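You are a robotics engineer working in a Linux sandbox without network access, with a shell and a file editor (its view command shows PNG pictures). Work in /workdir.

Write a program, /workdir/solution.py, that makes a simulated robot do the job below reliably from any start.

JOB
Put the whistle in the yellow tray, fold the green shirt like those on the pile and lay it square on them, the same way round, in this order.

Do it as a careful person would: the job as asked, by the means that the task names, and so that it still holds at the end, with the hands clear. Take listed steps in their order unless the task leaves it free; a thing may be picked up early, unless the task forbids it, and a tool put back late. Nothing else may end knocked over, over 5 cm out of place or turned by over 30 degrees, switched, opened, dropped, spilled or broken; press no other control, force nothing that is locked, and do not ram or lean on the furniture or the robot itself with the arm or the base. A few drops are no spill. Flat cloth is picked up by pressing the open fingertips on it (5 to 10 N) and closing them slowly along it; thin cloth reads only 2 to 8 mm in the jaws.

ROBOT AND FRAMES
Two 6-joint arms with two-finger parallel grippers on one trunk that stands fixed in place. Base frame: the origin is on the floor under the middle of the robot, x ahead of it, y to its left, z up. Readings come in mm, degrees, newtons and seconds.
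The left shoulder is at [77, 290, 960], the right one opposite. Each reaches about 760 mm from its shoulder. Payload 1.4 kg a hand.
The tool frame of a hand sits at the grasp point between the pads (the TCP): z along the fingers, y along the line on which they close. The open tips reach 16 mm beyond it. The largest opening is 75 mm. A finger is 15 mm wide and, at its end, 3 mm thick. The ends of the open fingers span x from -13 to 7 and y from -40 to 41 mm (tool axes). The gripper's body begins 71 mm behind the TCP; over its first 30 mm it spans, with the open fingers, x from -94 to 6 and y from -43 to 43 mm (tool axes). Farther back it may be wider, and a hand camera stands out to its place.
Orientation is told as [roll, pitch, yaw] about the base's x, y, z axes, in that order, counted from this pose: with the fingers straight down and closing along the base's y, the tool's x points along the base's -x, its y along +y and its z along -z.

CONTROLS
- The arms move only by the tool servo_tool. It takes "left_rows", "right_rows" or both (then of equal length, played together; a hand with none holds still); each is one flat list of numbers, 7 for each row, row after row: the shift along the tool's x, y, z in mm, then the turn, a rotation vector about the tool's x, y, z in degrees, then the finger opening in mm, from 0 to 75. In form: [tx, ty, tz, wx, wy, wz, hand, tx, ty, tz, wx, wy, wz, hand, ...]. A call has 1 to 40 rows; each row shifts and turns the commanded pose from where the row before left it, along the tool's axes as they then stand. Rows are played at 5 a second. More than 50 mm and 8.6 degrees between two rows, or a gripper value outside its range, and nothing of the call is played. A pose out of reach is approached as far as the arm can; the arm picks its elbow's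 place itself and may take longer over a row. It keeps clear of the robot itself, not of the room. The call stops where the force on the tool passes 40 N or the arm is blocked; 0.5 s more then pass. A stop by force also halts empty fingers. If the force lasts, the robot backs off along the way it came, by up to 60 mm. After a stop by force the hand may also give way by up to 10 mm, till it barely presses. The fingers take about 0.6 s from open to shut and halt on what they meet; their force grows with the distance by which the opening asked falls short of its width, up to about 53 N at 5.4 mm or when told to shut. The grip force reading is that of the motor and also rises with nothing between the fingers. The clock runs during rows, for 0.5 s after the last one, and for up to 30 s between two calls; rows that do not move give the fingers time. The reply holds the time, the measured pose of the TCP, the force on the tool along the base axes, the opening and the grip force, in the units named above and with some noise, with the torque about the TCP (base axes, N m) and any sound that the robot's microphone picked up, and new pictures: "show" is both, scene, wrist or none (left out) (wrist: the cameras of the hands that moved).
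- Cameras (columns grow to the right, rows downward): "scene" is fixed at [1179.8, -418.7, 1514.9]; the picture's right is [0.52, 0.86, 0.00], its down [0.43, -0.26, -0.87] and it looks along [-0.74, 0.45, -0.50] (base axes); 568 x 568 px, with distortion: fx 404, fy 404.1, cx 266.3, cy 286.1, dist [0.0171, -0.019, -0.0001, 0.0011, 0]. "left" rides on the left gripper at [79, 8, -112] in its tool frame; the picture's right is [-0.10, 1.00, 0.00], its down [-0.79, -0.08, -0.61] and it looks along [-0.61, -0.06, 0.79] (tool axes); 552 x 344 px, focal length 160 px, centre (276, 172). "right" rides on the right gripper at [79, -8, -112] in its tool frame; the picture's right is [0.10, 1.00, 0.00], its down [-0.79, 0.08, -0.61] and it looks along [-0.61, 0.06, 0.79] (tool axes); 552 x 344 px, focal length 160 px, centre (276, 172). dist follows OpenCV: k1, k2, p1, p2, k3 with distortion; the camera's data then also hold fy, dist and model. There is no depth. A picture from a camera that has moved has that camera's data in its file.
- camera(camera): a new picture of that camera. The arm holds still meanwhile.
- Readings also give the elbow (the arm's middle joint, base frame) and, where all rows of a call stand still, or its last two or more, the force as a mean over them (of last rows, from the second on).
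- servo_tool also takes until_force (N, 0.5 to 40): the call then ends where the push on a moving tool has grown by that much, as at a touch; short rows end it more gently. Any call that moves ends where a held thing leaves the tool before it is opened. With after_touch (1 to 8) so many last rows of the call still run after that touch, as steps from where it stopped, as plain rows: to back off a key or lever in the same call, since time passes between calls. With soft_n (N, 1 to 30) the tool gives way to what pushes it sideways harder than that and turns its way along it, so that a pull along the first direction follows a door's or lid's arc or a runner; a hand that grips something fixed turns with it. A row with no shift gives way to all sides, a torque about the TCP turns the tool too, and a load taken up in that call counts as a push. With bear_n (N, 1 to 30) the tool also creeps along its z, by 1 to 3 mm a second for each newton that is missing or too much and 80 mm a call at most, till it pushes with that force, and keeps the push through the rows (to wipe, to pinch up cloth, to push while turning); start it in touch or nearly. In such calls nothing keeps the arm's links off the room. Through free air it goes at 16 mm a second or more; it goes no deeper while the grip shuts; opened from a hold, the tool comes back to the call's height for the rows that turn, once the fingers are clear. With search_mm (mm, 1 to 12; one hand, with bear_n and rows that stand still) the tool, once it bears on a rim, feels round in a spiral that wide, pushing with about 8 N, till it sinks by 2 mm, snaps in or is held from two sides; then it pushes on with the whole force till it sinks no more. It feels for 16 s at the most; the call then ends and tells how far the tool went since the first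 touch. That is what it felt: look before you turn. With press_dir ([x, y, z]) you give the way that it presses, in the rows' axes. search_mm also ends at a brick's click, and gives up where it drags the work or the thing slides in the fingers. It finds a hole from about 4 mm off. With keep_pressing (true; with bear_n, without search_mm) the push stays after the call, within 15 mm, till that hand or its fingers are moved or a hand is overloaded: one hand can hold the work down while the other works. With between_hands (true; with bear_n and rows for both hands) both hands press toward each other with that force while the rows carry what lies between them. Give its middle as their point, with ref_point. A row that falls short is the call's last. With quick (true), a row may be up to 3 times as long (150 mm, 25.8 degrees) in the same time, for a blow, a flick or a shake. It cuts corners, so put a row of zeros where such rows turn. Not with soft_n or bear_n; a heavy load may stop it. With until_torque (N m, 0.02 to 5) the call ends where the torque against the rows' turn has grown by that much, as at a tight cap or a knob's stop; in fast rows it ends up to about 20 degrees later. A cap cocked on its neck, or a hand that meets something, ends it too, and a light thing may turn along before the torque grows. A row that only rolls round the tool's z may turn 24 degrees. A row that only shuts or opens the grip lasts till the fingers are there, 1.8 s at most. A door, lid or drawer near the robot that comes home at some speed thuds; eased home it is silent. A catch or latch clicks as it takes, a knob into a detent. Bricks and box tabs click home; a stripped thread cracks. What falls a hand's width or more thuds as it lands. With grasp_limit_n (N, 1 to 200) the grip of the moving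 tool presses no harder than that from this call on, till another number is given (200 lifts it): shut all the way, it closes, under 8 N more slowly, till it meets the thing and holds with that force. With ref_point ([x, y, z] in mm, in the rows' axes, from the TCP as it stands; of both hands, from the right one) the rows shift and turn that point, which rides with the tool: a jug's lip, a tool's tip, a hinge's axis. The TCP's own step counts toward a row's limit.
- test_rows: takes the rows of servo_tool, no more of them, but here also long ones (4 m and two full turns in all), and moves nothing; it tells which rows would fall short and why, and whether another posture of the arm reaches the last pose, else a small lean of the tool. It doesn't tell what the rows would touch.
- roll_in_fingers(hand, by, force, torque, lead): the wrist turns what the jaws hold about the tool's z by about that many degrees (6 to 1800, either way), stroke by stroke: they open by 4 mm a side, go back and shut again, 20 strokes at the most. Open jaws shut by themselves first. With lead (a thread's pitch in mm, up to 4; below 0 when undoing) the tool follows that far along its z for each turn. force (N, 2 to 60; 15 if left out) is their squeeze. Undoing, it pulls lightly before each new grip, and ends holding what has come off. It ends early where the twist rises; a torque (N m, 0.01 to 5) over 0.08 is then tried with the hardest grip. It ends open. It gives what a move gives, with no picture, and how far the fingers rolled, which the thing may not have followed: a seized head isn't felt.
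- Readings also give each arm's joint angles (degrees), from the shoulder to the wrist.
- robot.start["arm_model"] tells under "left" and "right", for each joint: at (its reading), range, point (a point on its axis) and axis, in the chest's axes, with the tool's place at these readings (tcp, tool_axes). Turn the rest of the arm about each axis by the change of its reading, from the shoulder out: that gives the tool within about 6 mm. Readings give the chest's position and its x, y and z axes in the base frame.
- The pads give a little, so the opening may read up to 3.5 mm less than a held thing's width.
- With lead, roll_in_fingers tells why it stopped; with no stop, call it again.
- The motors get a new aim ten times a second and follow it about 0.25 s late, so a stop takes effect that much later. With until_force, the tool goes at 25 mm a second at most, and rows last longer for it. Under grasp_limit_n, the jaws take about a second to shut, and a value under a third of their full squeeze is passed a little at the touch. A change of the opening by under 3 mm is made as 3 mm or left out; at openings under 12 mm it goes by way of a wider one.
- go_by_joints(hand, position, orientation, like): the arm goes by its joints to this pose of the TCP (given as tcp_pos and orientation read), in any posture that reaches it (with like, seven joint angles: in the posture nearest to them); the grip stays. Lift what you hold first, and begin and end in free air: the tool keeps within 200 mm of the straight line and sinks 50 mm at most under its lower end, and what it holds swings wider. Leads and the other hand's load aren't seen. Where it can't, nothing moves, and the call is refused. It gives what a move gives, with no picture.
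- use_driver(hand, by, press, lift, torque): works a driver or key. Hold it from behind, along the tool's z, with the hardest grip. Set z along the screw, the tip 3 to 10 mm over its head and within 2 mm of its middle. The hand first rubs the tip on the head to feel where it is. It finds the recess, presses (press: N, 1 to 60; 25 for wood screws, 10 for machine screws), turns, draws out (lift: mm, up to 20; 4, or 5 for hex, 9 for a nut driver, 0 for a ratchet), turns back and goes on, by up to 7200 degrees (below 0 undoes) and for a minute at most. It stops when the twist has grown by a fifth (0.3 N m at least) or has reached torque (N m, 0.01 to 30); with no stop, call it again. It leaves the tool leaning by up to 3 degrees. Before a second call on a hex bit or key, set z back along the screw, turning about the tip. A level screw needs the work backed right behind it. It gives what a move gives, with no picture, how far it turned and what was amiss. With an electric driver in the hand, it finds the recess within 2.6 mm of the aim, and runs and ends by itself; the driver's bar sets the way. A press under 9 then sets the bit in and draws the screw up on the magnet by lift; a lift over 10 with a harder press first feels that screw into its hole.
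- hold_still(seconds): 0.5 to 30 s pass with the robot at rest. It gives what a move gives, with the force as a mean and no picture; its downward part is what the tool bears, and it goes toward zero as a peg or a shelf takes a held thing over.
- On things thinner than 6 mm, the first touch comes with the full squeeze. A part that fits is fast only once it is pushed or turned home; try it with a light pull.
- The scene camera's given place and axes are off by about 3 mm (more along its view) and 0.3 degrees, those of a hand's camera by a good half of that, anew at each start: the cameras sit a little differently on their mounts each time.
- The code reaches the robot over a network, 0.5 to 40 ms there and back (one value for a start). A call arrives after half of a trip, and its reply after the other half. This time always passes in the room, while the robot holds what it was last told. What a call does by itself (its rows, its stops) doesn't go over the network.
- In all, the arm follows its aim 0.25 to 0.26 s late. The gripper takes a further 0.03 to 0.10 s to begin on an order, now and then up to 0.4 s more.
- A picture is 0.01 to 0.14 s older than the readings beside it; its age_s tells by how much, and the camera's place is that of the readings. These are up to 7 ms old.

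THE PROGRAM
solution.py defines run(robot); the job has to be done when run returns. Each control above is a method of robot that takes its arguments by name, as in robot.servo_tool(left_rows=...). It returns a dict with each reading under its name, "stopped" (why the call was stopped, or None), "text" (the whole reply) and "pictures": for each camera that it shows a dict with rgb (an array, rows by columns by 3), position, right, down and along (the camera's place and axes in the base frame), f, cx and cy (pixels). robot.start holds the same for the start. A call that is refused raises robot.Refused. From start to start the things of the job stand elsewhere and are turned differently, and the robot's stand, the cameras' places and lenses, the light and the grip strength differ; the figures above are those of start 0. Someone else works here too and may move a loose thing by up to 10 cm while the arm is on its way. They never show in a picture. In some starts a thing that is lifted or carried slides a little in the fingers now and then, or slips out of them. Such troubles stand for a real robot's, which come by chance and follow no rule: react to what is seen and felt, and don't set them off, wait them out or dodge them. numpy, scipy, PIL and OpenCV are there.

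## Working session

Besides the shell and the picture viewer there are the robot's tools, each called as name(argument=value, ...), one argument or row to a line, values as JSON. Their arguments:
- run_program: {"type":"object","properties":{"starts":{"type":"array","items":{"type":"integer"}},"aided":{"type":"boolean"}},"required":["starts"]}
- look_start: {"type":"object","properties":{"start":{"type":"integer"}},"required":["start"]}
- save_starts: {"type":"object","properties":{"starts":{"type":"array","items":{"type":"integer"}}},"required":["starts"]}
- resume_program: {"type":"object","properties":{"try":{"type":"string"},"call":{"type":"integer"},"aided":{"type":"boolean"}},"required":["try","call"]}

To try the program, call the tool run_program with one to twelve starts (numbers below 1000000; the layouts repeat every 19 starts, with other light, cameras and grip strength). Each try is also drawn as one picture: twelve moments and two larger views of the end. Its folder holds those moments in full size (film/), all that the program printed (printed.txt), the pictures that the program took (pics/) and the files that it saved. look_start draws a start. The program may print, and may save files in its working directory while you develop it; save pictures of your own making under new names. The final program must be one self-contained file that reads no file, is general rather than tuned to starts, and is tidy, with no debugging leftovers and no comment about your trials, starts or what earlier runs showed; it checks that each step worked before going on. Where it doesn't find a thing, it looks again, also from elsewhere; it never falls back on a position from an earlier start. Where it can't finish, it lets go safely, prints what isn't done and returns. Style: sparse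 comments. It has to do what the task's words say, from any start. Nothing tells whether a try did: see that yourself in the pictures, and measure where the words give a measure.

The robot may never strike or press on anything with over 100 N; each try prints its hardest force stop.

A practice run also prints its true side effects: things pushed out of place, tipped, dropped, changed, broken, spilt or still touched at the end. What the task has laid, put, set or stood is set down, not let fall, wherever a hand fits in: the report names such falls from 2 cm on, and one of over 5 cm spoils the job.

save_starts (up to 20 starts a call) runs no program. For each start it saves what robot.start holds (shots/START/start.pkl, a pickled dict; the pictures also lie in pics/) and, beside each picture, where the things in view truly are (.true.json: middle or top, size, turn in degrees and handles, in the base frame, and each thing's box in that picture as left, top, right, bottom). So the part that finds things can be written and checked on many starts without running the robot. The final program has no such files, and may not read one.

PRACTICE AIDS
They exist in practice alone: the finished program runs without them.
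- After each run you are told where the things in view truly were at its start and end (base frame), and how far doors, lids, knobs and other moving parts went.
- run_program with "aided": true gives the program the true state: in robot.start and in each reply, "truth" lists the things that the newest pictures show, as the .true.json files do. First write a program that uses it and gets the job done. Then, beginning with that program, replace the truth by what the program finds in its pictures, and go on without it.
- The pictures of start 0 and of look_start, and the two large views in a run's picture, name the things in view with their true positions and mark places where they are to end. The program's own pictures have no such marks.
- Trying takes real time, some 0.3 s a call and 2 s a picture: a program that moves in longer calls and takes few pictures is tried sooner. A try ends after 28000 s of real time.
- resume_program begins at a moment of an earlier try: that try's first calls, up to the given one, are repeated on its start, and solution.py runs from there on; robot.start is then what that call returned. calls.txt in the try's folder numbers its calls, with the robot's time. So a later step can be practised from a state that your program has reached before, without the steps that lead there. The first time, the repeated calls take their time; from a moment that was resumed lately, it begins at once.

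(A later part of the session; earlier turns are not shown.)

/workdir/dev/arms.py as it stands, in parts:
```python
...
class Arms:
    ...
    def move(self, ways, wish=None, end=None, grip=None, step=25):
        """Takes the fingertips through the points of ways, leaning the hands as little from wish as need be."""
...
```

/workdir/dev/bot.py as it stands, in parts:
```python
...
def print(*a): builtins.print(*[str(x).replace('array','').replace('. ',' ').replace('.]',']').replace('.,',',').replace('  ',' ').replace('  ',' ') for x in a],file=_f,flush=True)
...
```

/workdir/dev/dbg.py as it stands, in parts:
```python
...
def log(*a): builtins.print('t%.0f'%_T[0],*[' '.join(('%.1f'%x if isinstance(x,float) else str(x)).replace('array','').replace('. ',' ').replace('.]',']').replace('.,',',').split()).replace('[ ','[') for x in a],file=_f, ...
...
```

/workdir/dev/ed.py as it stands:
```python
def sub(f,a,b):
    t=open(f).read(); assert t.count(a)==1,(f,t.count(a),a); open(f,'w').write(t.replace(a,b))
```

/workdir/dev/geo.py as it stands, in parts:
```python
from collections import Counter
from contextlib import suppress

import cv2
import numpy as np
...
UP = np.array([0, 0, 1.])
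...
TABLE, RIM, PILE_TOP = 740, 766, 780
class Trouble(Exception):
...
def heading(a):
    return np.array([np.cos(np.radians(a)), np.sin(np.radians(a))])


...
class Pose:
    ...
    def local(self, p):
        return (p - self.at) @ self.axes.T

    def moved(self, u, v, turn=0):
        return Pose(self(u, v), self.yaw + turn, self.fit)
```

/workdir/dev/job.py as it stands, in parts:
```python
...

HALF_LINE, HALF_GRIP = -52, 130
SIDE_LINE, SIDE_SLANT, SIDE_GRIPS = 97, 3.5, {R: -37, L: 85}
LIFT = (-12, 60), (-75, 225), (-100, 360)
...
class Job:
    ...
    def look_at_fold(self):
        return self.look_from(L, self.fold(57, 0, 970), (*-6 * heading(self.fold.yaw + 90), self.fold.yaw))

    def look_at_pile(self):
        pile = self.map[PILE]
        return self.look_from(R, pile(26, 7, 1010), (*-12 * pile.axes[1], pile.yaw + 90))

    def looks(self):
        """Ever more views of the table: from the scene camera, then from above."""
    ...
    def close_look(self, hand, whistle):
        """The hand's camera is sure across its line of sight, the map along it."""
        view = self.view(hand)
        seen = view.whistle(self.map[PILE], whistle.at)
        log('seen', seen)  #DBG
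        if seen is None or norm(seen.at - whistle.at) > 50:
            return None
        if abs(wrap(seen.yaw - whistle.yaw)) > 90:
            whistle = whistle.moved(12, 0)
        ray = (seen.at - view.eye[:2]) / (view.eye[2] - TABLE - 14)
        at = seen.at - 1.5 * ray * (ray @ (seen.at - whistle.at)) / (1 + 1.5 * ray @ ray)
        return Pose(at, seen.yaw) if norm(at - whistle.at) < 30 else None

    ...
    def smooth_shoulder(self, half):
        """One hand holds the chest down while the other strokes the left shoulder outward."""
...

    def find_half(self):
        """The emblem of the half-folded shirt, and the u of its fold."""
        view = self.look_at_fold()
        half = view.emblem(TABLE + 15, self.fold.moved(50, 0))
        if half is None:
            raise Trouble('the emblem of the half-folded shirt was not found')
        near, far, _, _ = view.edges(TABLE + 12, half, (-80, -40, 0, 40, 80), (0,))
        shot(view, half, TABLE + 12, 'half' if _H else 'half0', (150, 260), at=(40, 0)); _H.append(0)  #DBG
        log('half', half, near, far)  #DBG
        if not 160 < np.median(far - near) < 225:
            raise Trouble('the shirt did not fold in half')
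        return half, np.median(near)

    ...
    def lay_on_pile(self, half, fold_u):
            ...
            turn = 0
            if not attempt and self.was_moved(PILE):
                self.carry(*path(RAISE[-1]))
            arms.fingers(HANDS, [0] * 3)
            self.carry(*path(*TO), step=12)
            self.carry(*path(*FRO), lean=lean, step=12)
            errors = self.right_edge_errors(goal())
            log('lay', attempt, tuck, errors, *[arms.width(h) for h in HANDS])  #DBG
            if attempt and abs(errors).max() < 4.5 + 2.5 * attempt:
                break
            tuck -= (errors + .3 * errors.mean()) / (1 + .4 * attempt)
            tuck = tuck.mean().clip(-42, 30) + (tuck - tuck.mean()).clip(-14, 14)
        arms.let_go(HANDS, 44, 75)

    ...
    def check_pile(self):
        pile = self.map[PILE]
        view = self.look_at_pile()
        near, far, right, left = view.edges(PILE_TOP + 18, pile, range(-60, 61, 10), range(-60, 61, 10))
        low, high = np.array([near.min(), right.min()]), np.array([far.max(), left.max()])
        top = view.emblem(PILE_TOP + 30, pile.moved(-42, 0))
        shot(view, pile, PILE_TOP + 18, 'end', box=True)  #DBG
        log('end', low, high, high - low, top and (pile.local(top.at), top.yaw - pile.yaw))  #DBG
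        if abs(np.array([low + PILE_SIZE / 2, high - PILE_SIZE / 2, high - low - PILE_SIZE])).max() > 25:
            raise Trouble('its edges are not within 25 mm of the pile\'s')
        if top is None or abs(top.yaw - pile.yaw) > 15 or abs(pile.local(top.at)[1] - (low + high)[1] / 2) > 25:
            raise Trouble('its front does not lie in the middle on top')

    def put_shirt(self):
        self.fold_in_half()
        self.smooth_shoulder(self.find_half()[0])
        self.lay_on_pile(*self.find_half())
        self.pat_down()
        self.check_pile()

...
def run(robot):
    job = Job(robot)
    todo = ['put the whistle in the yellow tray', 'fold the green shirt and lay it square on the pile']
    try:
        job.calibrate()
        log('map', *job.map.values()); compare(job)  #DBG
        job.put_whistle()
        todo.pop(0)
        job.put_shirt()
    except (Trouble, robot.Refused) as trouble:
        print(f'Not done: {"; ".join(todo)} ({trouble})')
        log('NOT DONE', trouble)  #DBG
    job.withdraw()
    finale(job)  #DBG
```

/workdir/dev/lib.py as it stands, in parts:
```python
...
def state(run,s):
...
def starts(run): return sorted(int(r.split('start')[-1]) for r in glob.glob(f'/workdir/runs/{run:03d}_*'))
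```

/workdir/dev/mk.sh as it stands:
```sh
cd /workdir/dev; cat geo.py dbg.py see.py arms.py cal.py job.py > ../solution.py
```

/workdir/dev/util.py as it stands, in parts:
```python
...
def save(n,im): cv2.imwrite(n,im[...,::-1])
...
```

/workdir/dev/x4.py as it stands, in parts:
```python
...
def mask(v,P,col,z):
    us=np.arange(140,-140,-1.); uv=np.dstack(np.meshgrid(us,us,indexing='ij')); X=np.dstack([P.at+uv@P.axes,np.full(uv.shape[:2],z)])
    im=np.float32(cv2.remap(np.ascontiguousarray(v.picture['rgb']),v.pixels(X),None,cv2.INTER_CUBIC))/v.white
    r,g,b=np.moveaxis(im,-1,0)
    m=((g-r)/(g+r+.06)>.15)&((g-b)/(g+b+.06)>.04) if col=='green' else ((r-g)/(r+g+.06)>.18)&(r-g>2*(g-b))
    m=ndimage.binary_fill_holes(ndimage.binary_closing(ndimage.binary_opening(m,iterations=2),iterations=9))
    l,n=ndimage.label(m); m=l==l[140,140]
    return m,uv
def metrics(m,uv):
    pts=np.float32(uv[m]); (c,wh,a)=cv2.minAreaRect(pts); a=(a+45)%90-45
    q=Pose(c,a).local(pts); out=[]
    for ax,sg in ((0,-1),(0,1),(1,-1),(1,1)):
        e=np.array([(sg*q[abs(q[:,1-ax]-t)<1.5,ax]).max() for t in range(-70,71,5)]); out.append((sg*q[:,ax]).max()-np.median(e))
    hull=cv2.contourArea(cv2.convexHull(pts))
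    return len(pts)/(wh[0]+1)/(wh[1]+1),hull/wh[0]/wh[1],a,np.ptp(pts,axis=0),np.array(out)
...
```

View /workdir/dev/t1.png

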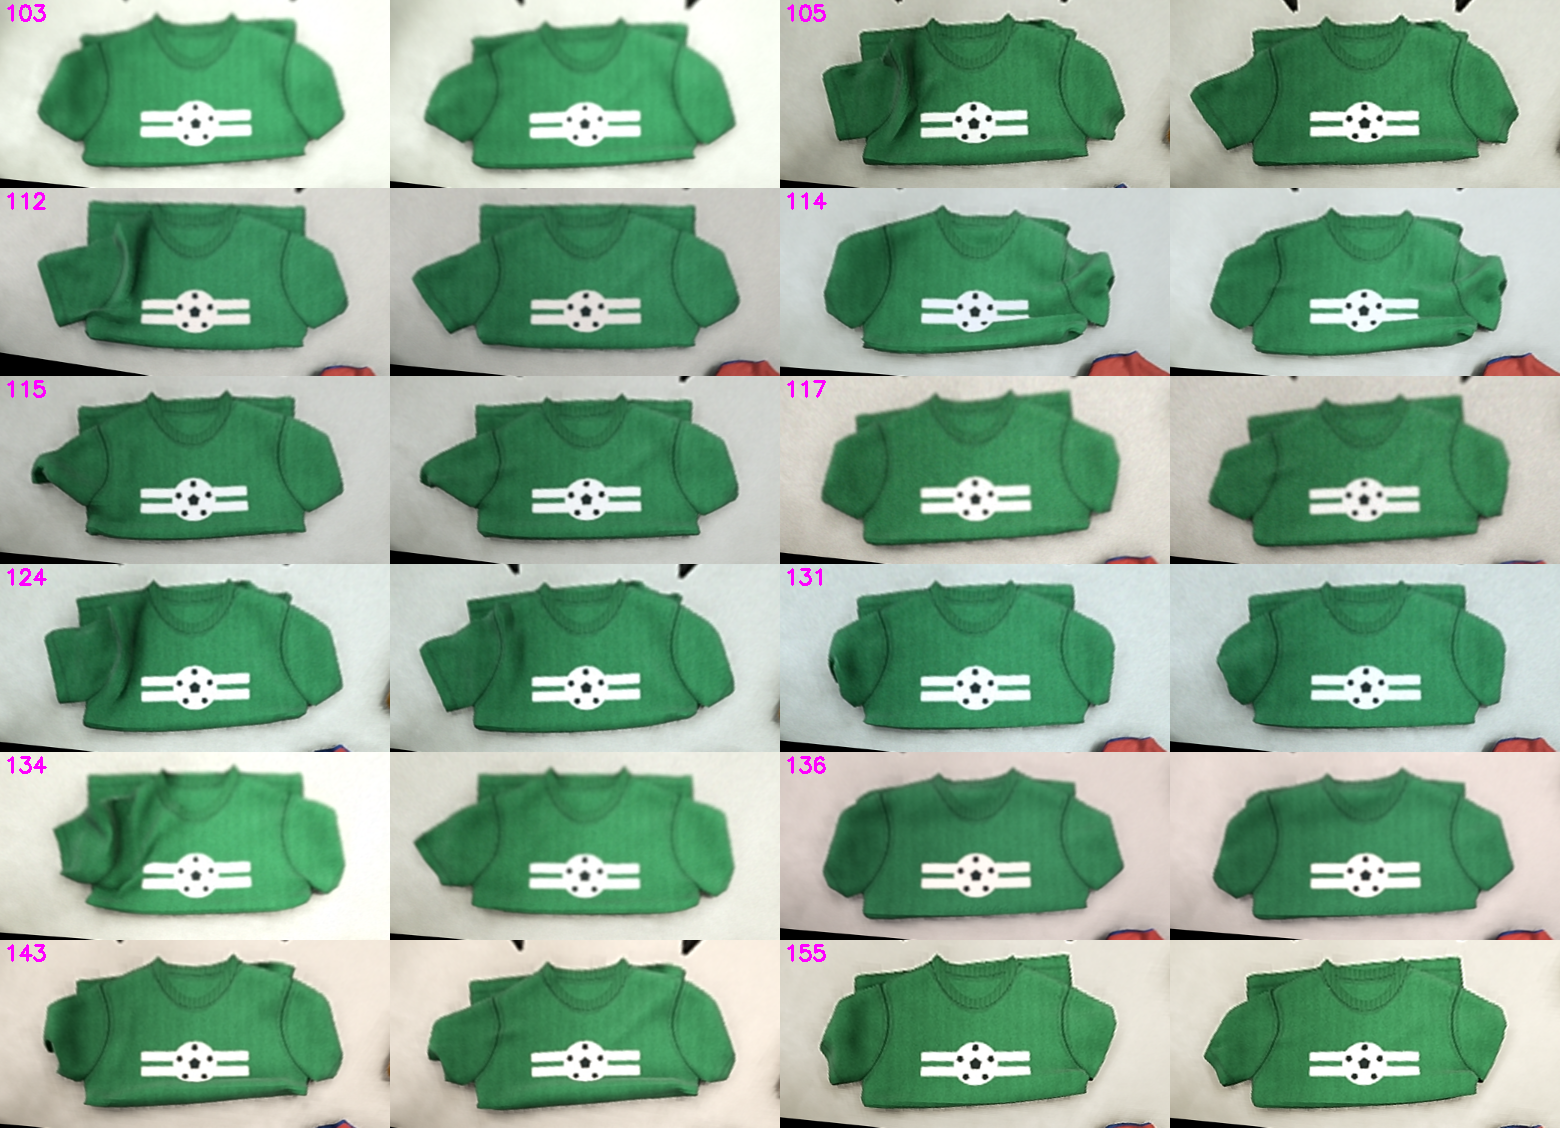

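View /workdir/dev/t.png

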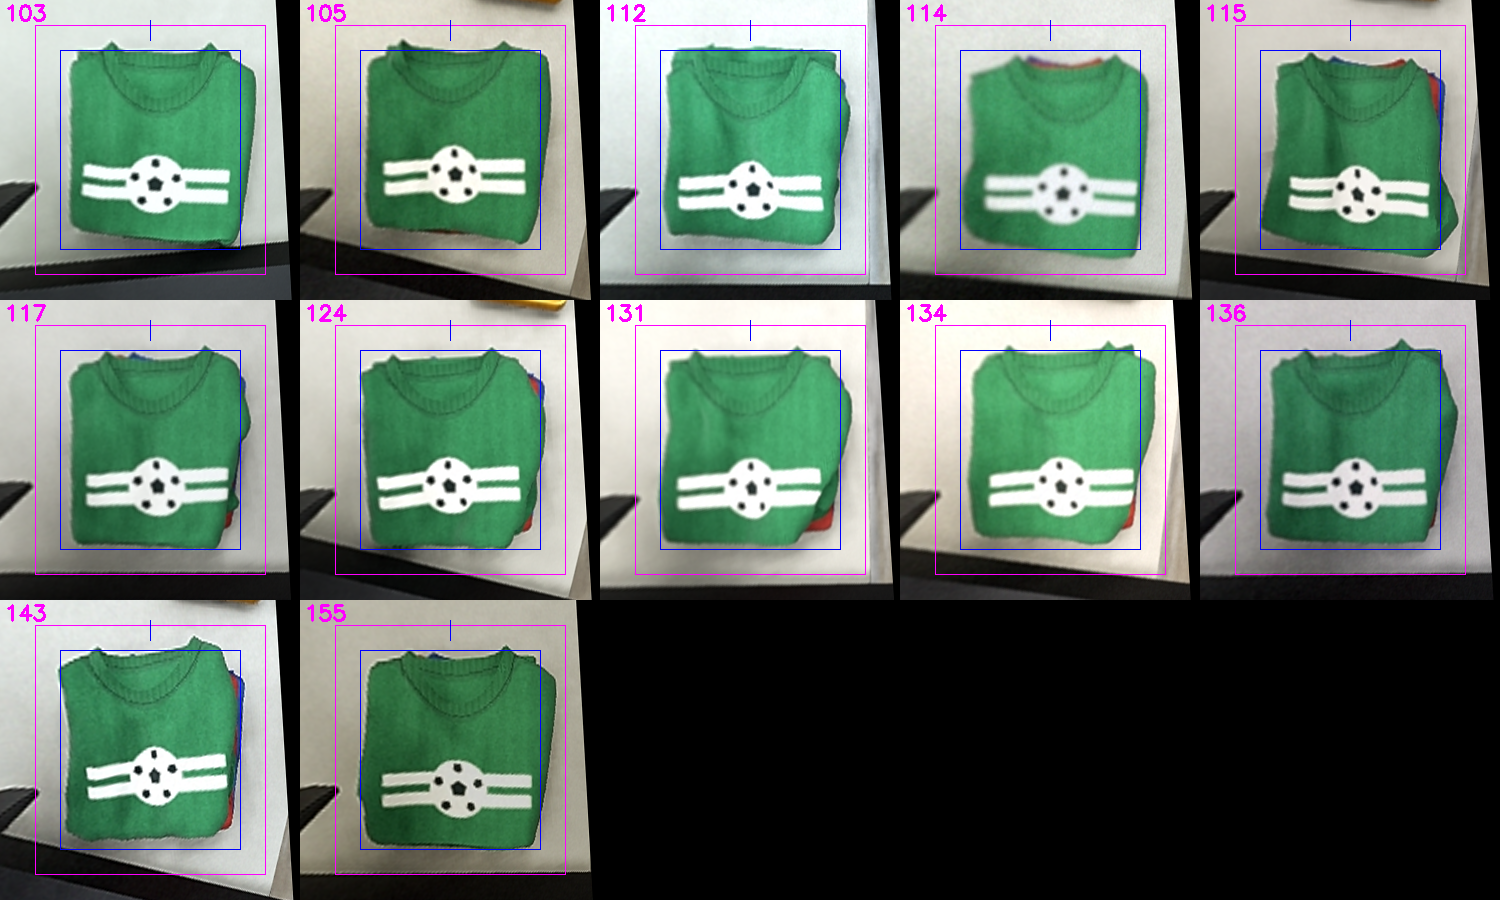

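```bash
cd /workdir/dev; python x4.py 20 2>/dev/null; grep -h -B1 -A1 "out of reach" ../runs/020_start{105,117,136}/log.txt | cut -c1-210; cat ../runs/020_*/printed.txt | sort | uniq -c; grep -h cpu ../runs/020_*/log.txt | tr '\n' ' '
```

```text
103 fill 0.88 hull 0.91 a 0 [203. 184.] [6. 8. 4. 1.]
105 fill 0.87 hull 0.91 a -3 [201. 184.] [8. 9. 3. 3.]
112 fill 0.90 hull 0.93 a -3 [198. 185.] [3. 1. 7. 4.]
114 fill 0.87 hull 0.92 a -4 [201. 183.] [ 4. 15.  1.  2.]
115 fill 0.81 hull 0.86 a -6 [201. 195.] [ 1. 11. 25.  4.]
117 fill 0.85 hull 0.90 a 1 [202. 179.] [ 4. 12. 11.  1.]
124 fill 0.86 hull 0.89 a 3 [199. 183.] [5. 8. 8. 1.]
131 fill 0.85 hull 0.89 a -2 [196. 191.] [1. 8. 8. 3.]
134 fill 0.85 hull 0.89 a -2 [200. 185.] [ 4. 11.  5.  2.]
136 fill 0.84 hull 0.89 a -2 [203. 190.] [ 1. 15.  8.  3.]
143 fill 0.86 hull 0.92 a 3 [203. 177.] [ 2. 13.  5.  5.]
155 fill 0.87 hull 0.91 a -3 [202. 196.] [ 1. 13.  3.  5.]
t151 again red (270 -82 14d f0.41) (270 -82 14d f0.37)
t162 TEXT right hand out of reach, approached as far as the arm can: row 18 (row 18: the arm would meet the robot's body; short by 9.0 mm and 1.0 degrees)
t163 edges [-135 -126 -113] [94 116 114] [-51 -76 -77 -80 -82 -81]
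--
t187 TRUTH corners [102 73] [-77 73] [-91 -71] [89 -89] neck [95 3] top 821.0
t190 TEXT right hand out of reach, approached as far as the arm can: row 8 (row 8: the arm would meet the robot's body; short by 4.0 mm and 2.0 degrees)
t194 pat [-55 55] 790.9
--
t208 TRUTH corners [79 75] [-98 70] [-99 -62] [87 -72] neck [83 0] top 828.0
t211 TEXT right hand out of reach, approached as far as the arm can: row 8 (row 8: the arm would meet the robot's body; short by 6.0 mm and 2.0 degrees)
t215 pat [-74 59] 793.7
--
t201 TRUTH corners [85 79] [-88 76] [-91 -68] [94 -83] neck [86 2] top 826.0
t203 TEXT right hand out of reach, approached as far as the arm can: row 7 (row 7: the arm would meet the robot's body; short by 5.0 mm and 2.0 degrees)
t207 pat [-74 60] 794.5
t260 cpu 29.4 t232 cpu 24.4 t263 cpu 25.7 t275 cpu 34.9 t248 cpu 24.6 t252 cpu 26.7 t256 cpu 25.5 t252 cpu 24.8 t296 cpu 45.7 t242 cpu 24.9 t243 cpu 24.3 t239 cpu 24.5 
```

View /workdir/dev/t.png

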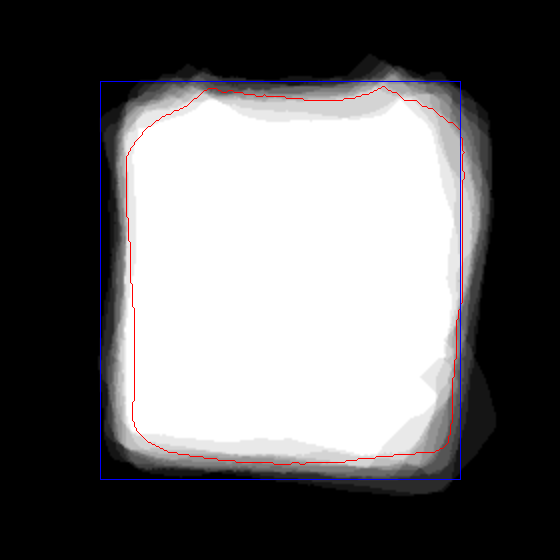

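```bash
cd /workdir/dev; python - <<'E'
import cv2,numpy as np,glob
rows=[]
for r in ('020_start115','019_start115','020_start117','020_start131'):
    ims=[cv2.imread(f'../runs/{r}/{n}.png') for n in ('lay0','lay1','lay2','lay3','end')]
    rows.append(np.hstack([i if i is not None else np.zeros((300,300,3),np.uint8) for i in ims]))
cv2.imwrite('t.png',np.vstack(rows))
E
grep -E "edges|lay |pinch|half" ../runs/020_start115/log.txt; cat ../runs/020_start115/pics/000_scene.json | head -c 400
```

```text
t63 pinch right [-2 -1 0] [3 -0 88] w 3.9
t79 pinch left [-1 -4 2] [-1 0 88] w 4.4
t100 half (348 86 30d f0.62) [-46 -49 -52 -53 -52] [136 142 134 133 131]
t119 half (346 94 31d f0.60) [-50 -51 -52 -52 -52] [132 135 132 130 128]
t136 pinch right [-1 0 4] [5 -4 47] w 7.3
t146 pinch left [-13 -10 7] [-17 23 36] w 5.2
t166 edges [-140 -164 -170] [99 103 99] [-53 -64 -63 -64 -66 -66]
t166 lay 0 [-14 -3] [21 21] 4.9 7.0
t181 edges [-109 -109 -104] [104 107 101] [-101 -103 -104 -91 -87 -79]
t181 lay 1 [-41 -31] [-19 0] 4.9 7.0
t196 edges [-153 -155 -149] [104 105 100] [-94 -92 -88 -80 -79 -75]
t196 lay 2 [-26 -29] [-8 8] 4.7 6.8
{"position": [1783.0, -184.4, 1758.2], "right": [0.3673, 0.9301, 0.0], "down": [0.4126, -0.163, -0.8962], "along": [-0.8336, 0.3292, -0.4436], "f": 388.8, "cx": 266.3, "cy": 286.1, "fy": 388.9, "dist": [0.0171, -0.019, -0.0001, 0.0011, 0], "model": "radial", "age_s": 0.105}[ WARN:0@0.021] global loadsave.cpp:275 findDecoder imread_('../runs/020_start115/lay3.png'): can't open/read file: check file path/integrity
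[ WARN:0@0.036] global loadsave.cpp:275 findDecoder imread_('../runs/019_start115/lay3.png'): can't open/read file: check file path/integrity
[ WARN:0@0.049] global loadsave.cpp:275 findDecoder imread_('../runs/020_start117/lay3.png'): can't open/read file: check file path/integrity
[ WARN:0@0.058] global loadsave.cpp:275 findDecoder imread_('../runs/020_start131/lay2.png'): can't open/read file: check file path/integrity
[ WARN:0@0.058] global loadsave.cpp:275 findDecoder imread_('../runs/020_start131/lay3.png'): can't open/read file: check file path/integrity
```

View /workdir/dev/t.png

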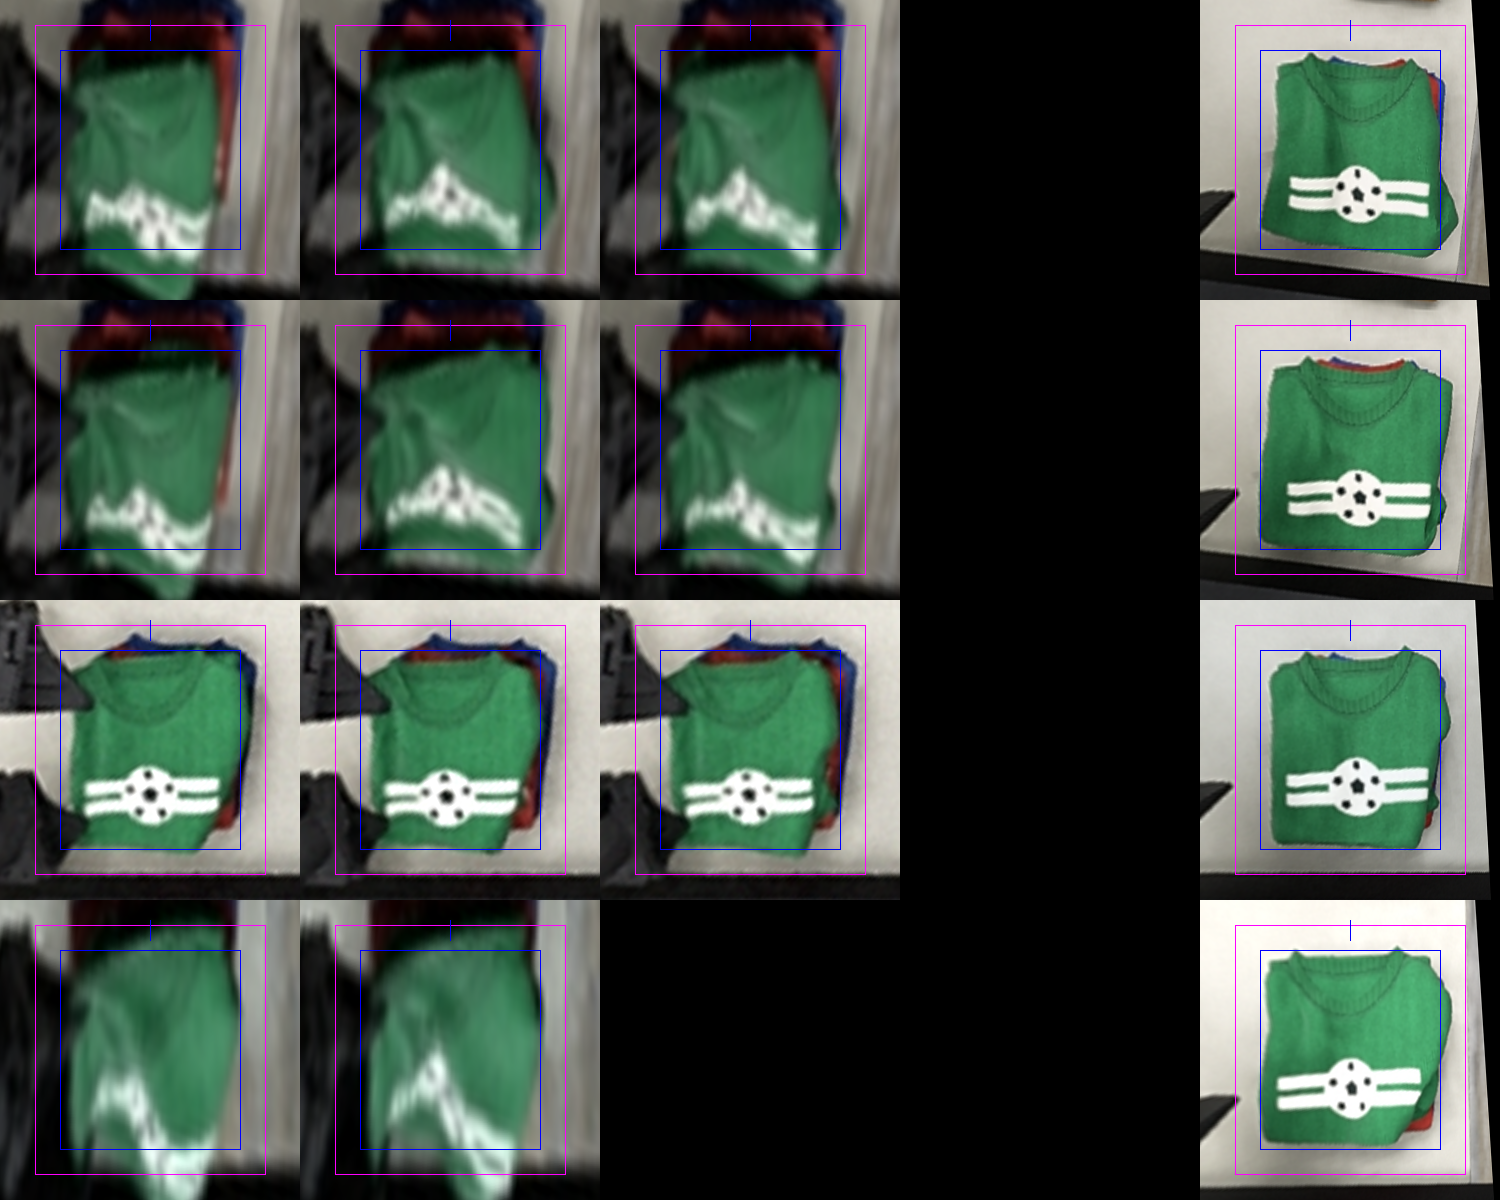

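```bash
cd /workdir/dev; cat > x12.py <<'E'
exec(open('x4.py').read().split("if __name__")[0])
rows=[]
for run in map(int,sys.argv[1:]):
  for s in starts(run):
    e,P,V,T=state(run,s)
    if 'NOT DONE' in T: continue
    R_=[v for v in V if v[0]=='right']; m,uv=mask(R_[-1][1](),P[1],'green',798); q=uv[m]
    lay=re.findall(r'lay (\d) \[(.*?)\] \[(.*?)\]',T); er=np.array(lay[-1][2].split(),float)
    side=lambda sg,us:np.array([sg*(sg*q[abs(q[:,0]-u)<1.5,1]).max() for u in us])
    end=lambda sg,vs:np.array([sg*(sg*q[abs(q[:,1]-v)<1.5,0]).max() for v in vs])
    us=(-75,-50,-25,0,25,50,70); f=metrics(m,uv)
    rows.append(np.r_[run,s,len(lay),er,side(-1,us),side(1,us),end(-1,(-50,0,50)),end(1,(-60,0,60)),100*f[0],f[4]])
A=np.array(rows); np.save('x12.npy',A)
print('n',len(A),'right',A[:,5:12].mean(0),A[:,5:12].std(0),'\nleft',A[:,12:19].mean(0),A[:,12:19].std(0),'\nnear',A[:,19:22].mean(0),A[:,19:22].std(0),'far',A[:,22:25].mean(0),A[:,22:25].std(0))
np.set_printoptions(precision=2)
X=np.c_[np.ones(len(A)),A[:,3:5]]
for k in (6,9,10): c=np.linalg.lstsq(X,A[:,k],rcond=None)[0]; print(k,c,(A[:,k]-X@c).std())
sk=A[:,3]-A[:,4]
for lo,hi in ((-30,-6),(-6,-2),(-2,2.1),(2.1,6),(6,30)):
    k=(sk>=lo)&(sk<hi); print('skew',lo,hi,k.sum(),'fill',A[k,25].mean(),'stick right',A[k,28].mean(),A[k,28].max(),'far',A[k,27].mean())
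E
python x12.py 17 18 19 20 2>/dev/null
```

```text
(no output)
```

```bash
cd /workdir/dev; python x12.py 17 18 19 20 2>&1 | tail -5; grep -h "lay " ../runs/017_start33/log.txt
```

```text
Traceback (most recent call last):
  File "/workdir/dev/x12.py", line 8, in <module>
    lay=re.findall(r'lay (\d) \[(.*?)\] \[(.*?)\]',T); er=np.array(lay[-1][2].split(),float)
                                                                   ~~~^^^^
IndexError: list index out of range
t156 lay 0 [-8 2] [25 17] 6.8 6.6
t172 lay 1 [-41 -24] [1 -5] 6.8 6.4
```

```bash
cd /workdir/dev; sed -i "s/er=np.array(lay\[-1\]\[2\].split(),float)/\n    if not lay or (run,s)==(19,114): continue\n    er=np.array(lay[-1][2].split(),float)/" x12.py; python x12.py 17 18 19 20 2>&1 | tail -15
```

```text
n 45 right [-80. -89. -90. -93. -95. -93. -88.] [9. 8. 7. 6. 7. 8. 8.] 
left [84. 87. 85. 83. 82. 84. 83.] [6. 7. 6. 7. 7. 8. 7.] 
near [-97. -93. -91.] [6. 5. 4.] far [97. 91. 92.] [6. 5. 5.]
6 [-89.59   1.15   0.09] 5.6147805319321344
9 [-93.7    0.01   1.12] 4.618021460831046
10 [-91.42  -0.22   1.18] 5.470318506154516
skew -30 -6 4 fill 82.12036891784226 stick right 14.126466935300613 24.81029877930871 far 11.152805355513259
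skew -6 -2 4 fill 85.51804230537044 stick right 5.492858305561423 6.977120695731671 far 9.931383162110354
skew -2 2.1 17 fill 86.12690621549797 stick right 4.728943756393026 11.485772901996114 far 10.657294110060764
skew 2.1 6 8 fill 85.86086333222053 stick right 5.193464604784989 8.371466275012097 far 9.895944880204256
skew 6 30 12 fill 86.3150530704648 stick right 5.243923261957533 8.263120927224264 far 10.942489686287905
```

```bash
cd /workdir/dev; cp job.py job020.py; python - <<'E'
from ed import sub
sub('job.py','''if attempt and abs(errors).max() < 4.5 + 2.5 * attempt:''','''if attempt and max(*abs(errors), 1.4 * (errors[1] - errors[0])) < 4.5 + 2.5 * attempt:''')
sub('job.py','''        view = self.look_at_fold()
        half = view.emblem(TABLE + 15, self.fold.moved(50, 0))
        if half is None:
            raise Trouble('the emblem of the half-folded shirt was not found')
''','''        view, half = self.find_emblem(self.look_at_fold(), TABLE + 15, self.fold.moved(50, 0))
''')
sub('job.py','''    def find_half(self):''','''    def find_emblem(self, first_view, z, guess):
        for view in chain([first_view], self.looks()):
            emblem = view.emblem(z, guess)
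            if emblem:
                return view, emblem
        raise Trouble('the front of the shirt does not show')

    def find_half(self):''')
sub('job.py','''        view = self.look_at_pile()
        near''','''        view, emblem = self.find_emblem(self.look_at_pile(), PILE_TOP + 30, pile.moved(-42, 0))
        near''')
sub('job.py','''        top = view.emblem(PILE_TOP + 30, pile.moved(-42, 0))
''','')
sub('job.py','''top and (pile.local(top.at), top.yaw - pile.yaw))''','''(pile.local(emblem.at), emblem.yaw - pile.yaw))''')
sub('job.py','''if top is None or abs(top.yaw - pile.yaw) > 15 or abs(pile.local(top.at)[1] - (low + high)[1] / 2) > 25:''','''if abs(emblem.yaw - pile.yaw) > 15 or abs(pile.local(emblem.at)[1] - (low + high)[1] / 2) > 25:''')
sub('job.py','''raise Trouble('its edges are not within 25 mm of the pile\\'s')''','''raise Trouble("its edges are not within 25 mm of the pile's")''')
sub('geo.py','''from contextlib import suppress
''','''from contextlib import suppress
from itertools import chain
''')
E
cat > fin.sh <<'E'
cd /workdir/dev; cat geo.py see.py arms.py cal.py job.py | grep -v '#DBG' > /workdir/dev/final.py
E
sh fin.sh; awk 'length>120{print FILENAME": "FNR": "length": "$0}' final.py; python -m pyflakes final.py; python -m pycodestyle --max-line-length=120 final.py; wc final.py
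```

```text
final.py: 98: 128:         solid = [(1 - t * self.taper) * p @ axes + t * foot for p in self.solid for t in np.linspace(0, 1, 1 + self.depth // 3)]
final.py: 783: 123:             arms.move({hand: [spot + 25 * UP, spot + 10 * UP]}, end={hand: level + np.append(roll * heading(level[2]), 0)})
  952  6109 47575 final.py
python3.13: No module named pyflakes
python3.13: No module named pycodestyle
```

```bash
cd /workdir/dev; python - <<'E'
from ed import sub
sub('geo.py','''from collections import Counter
''','''"""Puts the whistle in the yellow tray, then folds the green shirt and lays it on the pile.

Lengths are in mm and angles in degrees, in the base frame unless a Pose gives them.
"""
from collections import Counter
''')
sub('see.py','''        solid = [(1 - t * self.taper) * p @ axes + t * foot for p in self.solid for t in np.linspace(0, 1, 1 + self.depth // 3)]
''','''        levels = np.linspace(0, 1, 1 + self.depth // 3)
        solid = [(1 - t * self.taper) * p @ axes + t * foot for p in self.solid for t in levels]
''')
sub('job.py','''            arms.move({hand: [spot + 25 * UP, spot + 10 * UP]}, end={hand: level + np.append(roll * heading(level[2]), 0)})
''','''            attitude = level + np.append(roll * heading(level[2]), 0)
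            arms.move({hand: [spot + 25 * UP, spot + 10 * UP]}, end={hand: attitude})
''')
sub('job.py','''        self.smooth_shoulder(self.find_half()[0])
''','''        half, _ = self.find_half()
        with suppress(Trouble):
            self.smooth_shoulder(half)
''')
sub('job.py','''    except (Trouble, robot.Refused) as trouble:
        print''','''    except Exception as trouble:
        print''')
sub('job.py','''        log('NOT DONE', trouble)  #DBG''','''        import traceback; log('NOT DONE', trouble, traceback.format_exc())  #DBG''')
sub('job.py','''HALF_LINE, HALF_GRIP = -52, 130
''','''# Fold lines and grips in the shirt's frame; LIFT is the hands' way (v, height) up from the side fold.
HALF_LINE, HALF_GRIP = -52, 130
''')
sub('job.py','''        """The hand's camera is sure across its line of sight, the map along it."""''','''        """Blends two finds: the hand's camera is sure across its line of sight, the earlier find along it."""''')
E
sh fin.sh; awk 'length>120{print FILENAME": "FNR": "length": "$0}' final.py; python - <<'E'
import ast,re
src=open('/workdir/dev/final.py').read(); t=ast.parse(src)
names=set()
for n in ast.walk(t):
    if isinstance(n,(ast.FunctionDef,ast.ClassDef)): names.add(n.name)
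    if isinstance(n,ast.Name) and isinstance(n.ctx,ast.Store): names.add(n.id)
    if isinstance(n,ast.arg): names.add(n.arg)
    if isinstance(n,ast.alias): names.add(n.asname or n.name)
    if isinstance(n,ast.Attribute) and isinstance(n.ctx,ast.Store): names.add(n.attr)
print('once:',[x for x in names if len(re.findall(r'\b'+x+r'\b',src))<2])
for f in ast.walk(t):
    if isinstance(f,ast.FunctionDef):
        st={n.id for n in ast.walk(f) if isinstance(n,ast.Name) and isinstance(n.ctx,ast.Store)}|{a.arg for a in f.args.args}
        ld={n.id for n in ast.walk(f) if isinstance(n,ast.Name) and isinstance(n.ctx,ast.Load)}
        if st-ld-{'_'}: print(f.name,st-ld)
import builtins
allst=names|set(dir(builtins))
print('undefined:',{n.id for n in ast.walk(t) if isinstance(n,ast.Name)}-allst-{'trouble'})
E
grep -n -E "\n\n\n\n" final.py; grep -n "^$" -A1 final.py | grep -B1 -E "^[0-9]+-# ---" | head; sed -n 70,80p final.py
```

```text
once: ['__call__', 'run']
undefined: set()
76:
77-# ---------------------------------------------------------------- seeing
--
536:
537-# ---------------------------------------------------------------- calibrating
--
572:
573-# ---------------------------------------------------------------- the job
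    def local(self, p):
        return (p - self.at) @ self.axes.T

    def moved(self, u, v, turn=0):
        return Pose(self(u, v), self.yaw + turn, self.fit)


# ---------------------------------------------------------------- seeing

CELL = 2.
GRID = np.dstack(np.meshgrid(np.arange(80, 780, CELL), np.arange(-500, 620, CELL), indexing='ij'))grep: warning: stray \ before n
grep: warning: stray \ before n
grep: warning: stray \ before n
grep: warning: stray \ before n
```

```bash
cd /workdir/dev; grep -n -B3 -A2 "^# -----" final.py | cut -c1-100; tail -16 final.py
```

```text
74-        return Pose(self(u, v), self.yaw + turn, self.fit)
75-
76-
77:# ---------------------------------------------------------------- seeing
78-
79-CELL = 2.
--
273-        length = (points[:, 2] - self.eye[2]) / d[:, 2]
274-        hits = pose.local(self.eye[:2] + length[:, None] * d[:, :2])
275-        return dot(hits - points[:, :2], normals) * self.picture['f'] / length
276:# ---------------------------------------------------------------- moving
277-# A hand's attitude is (tilt about x, tilt about y, yaw); its place is that of its fingertips.
278-
--
534-                  grip={L: 75, R: 75}, step=48)
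535-
536-
537:# ---------------------------------------------------------------- calibrating
538-# The errors: for either arm its six joints' offsets and its base's shift, then the scene camera
539-
--
570-    return errors, poses, agreeing
571-
572-
573:# ---------------------------------------------------------------- the job
574-
575-# Fold lines and grips in the shirt's frame; LIFT is the hands' way (v, height) up from the side
            arms.park()
        except (Trouble, self.robot.Refused):
            arms.fingers(HANDS, [75] * 4)


def run(robot):
    job = Job(robot)
    todo = ['put the whistle in the yellow tray', 'fold the green shirt and lay it square on the pile']
    try:
        job.calibrate()
        job.put_whistle()
        todo.pop(0)
        job.put_shirt()
    except Exception as trouble:
        print(f'Not done: {"; ".join(todo)} ({trouble})')
    job.withdraw()
```

```bash
cd /workdir/dev; printf '\n\n' >> see.py; python - <<'E'
t=open('see.py').read().rstrip('\n')+'\n\n\n'; open('see.py','w').write(t)
E
sh fin.sh; grep -n -B3 "^# -----.*moving" final.py | cut -c1-80; sh mk.sh; ERR=1 timeout 500 python fake.py 3 7 2>&1 | tail -3; cp final.py ../solution.py; head -30 ../runs/020_start105/calls.txt | cut -c1-150
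```

```text
275-        return dot(hits - points[:, :2], normals) * self.picture['f'] / leng
276-
277-
278:# ---------------------------------------------------------------- moving
Not done: fold the green shirt and lay it square on the pile (the front of the shirt does not show)
Not done: fold the green shirt and lay it square on the pile (the front of the shirt does not show)
1 1.8 s servo_tool
2 1.8 s camera
3 6.6 s servo_tool
4 6.7 s camera
5 10.0 s servo_tool
6 10.0 s camera
7 14.8 s servo_tool
8 14.8 s camera
9 17.0 s servo_tool
10 17.1 s camera
11 20.4 s servo_tool
12 20.4 s camera
13 26.7 s servo_tool
14 26.7 s camera
15 30.7 s servo_tool
16 30.7 s camera
17 32.5 s servo_tool
18 35.2 s servo_tool
19 36.2 s servo_tool
20 38.1 s servo_tool
21 38.2 s camera
22 39.7 s servo_tool
23 41.0 s servo_tool
24 42.2 s servo_tool
25 43.4 s servo_tool
26 44.3 s servo_tool
27 46.4 s servo_tool
28 46.4 s camera
29 50.1 s servo_tool
30 50.2 s camera
```

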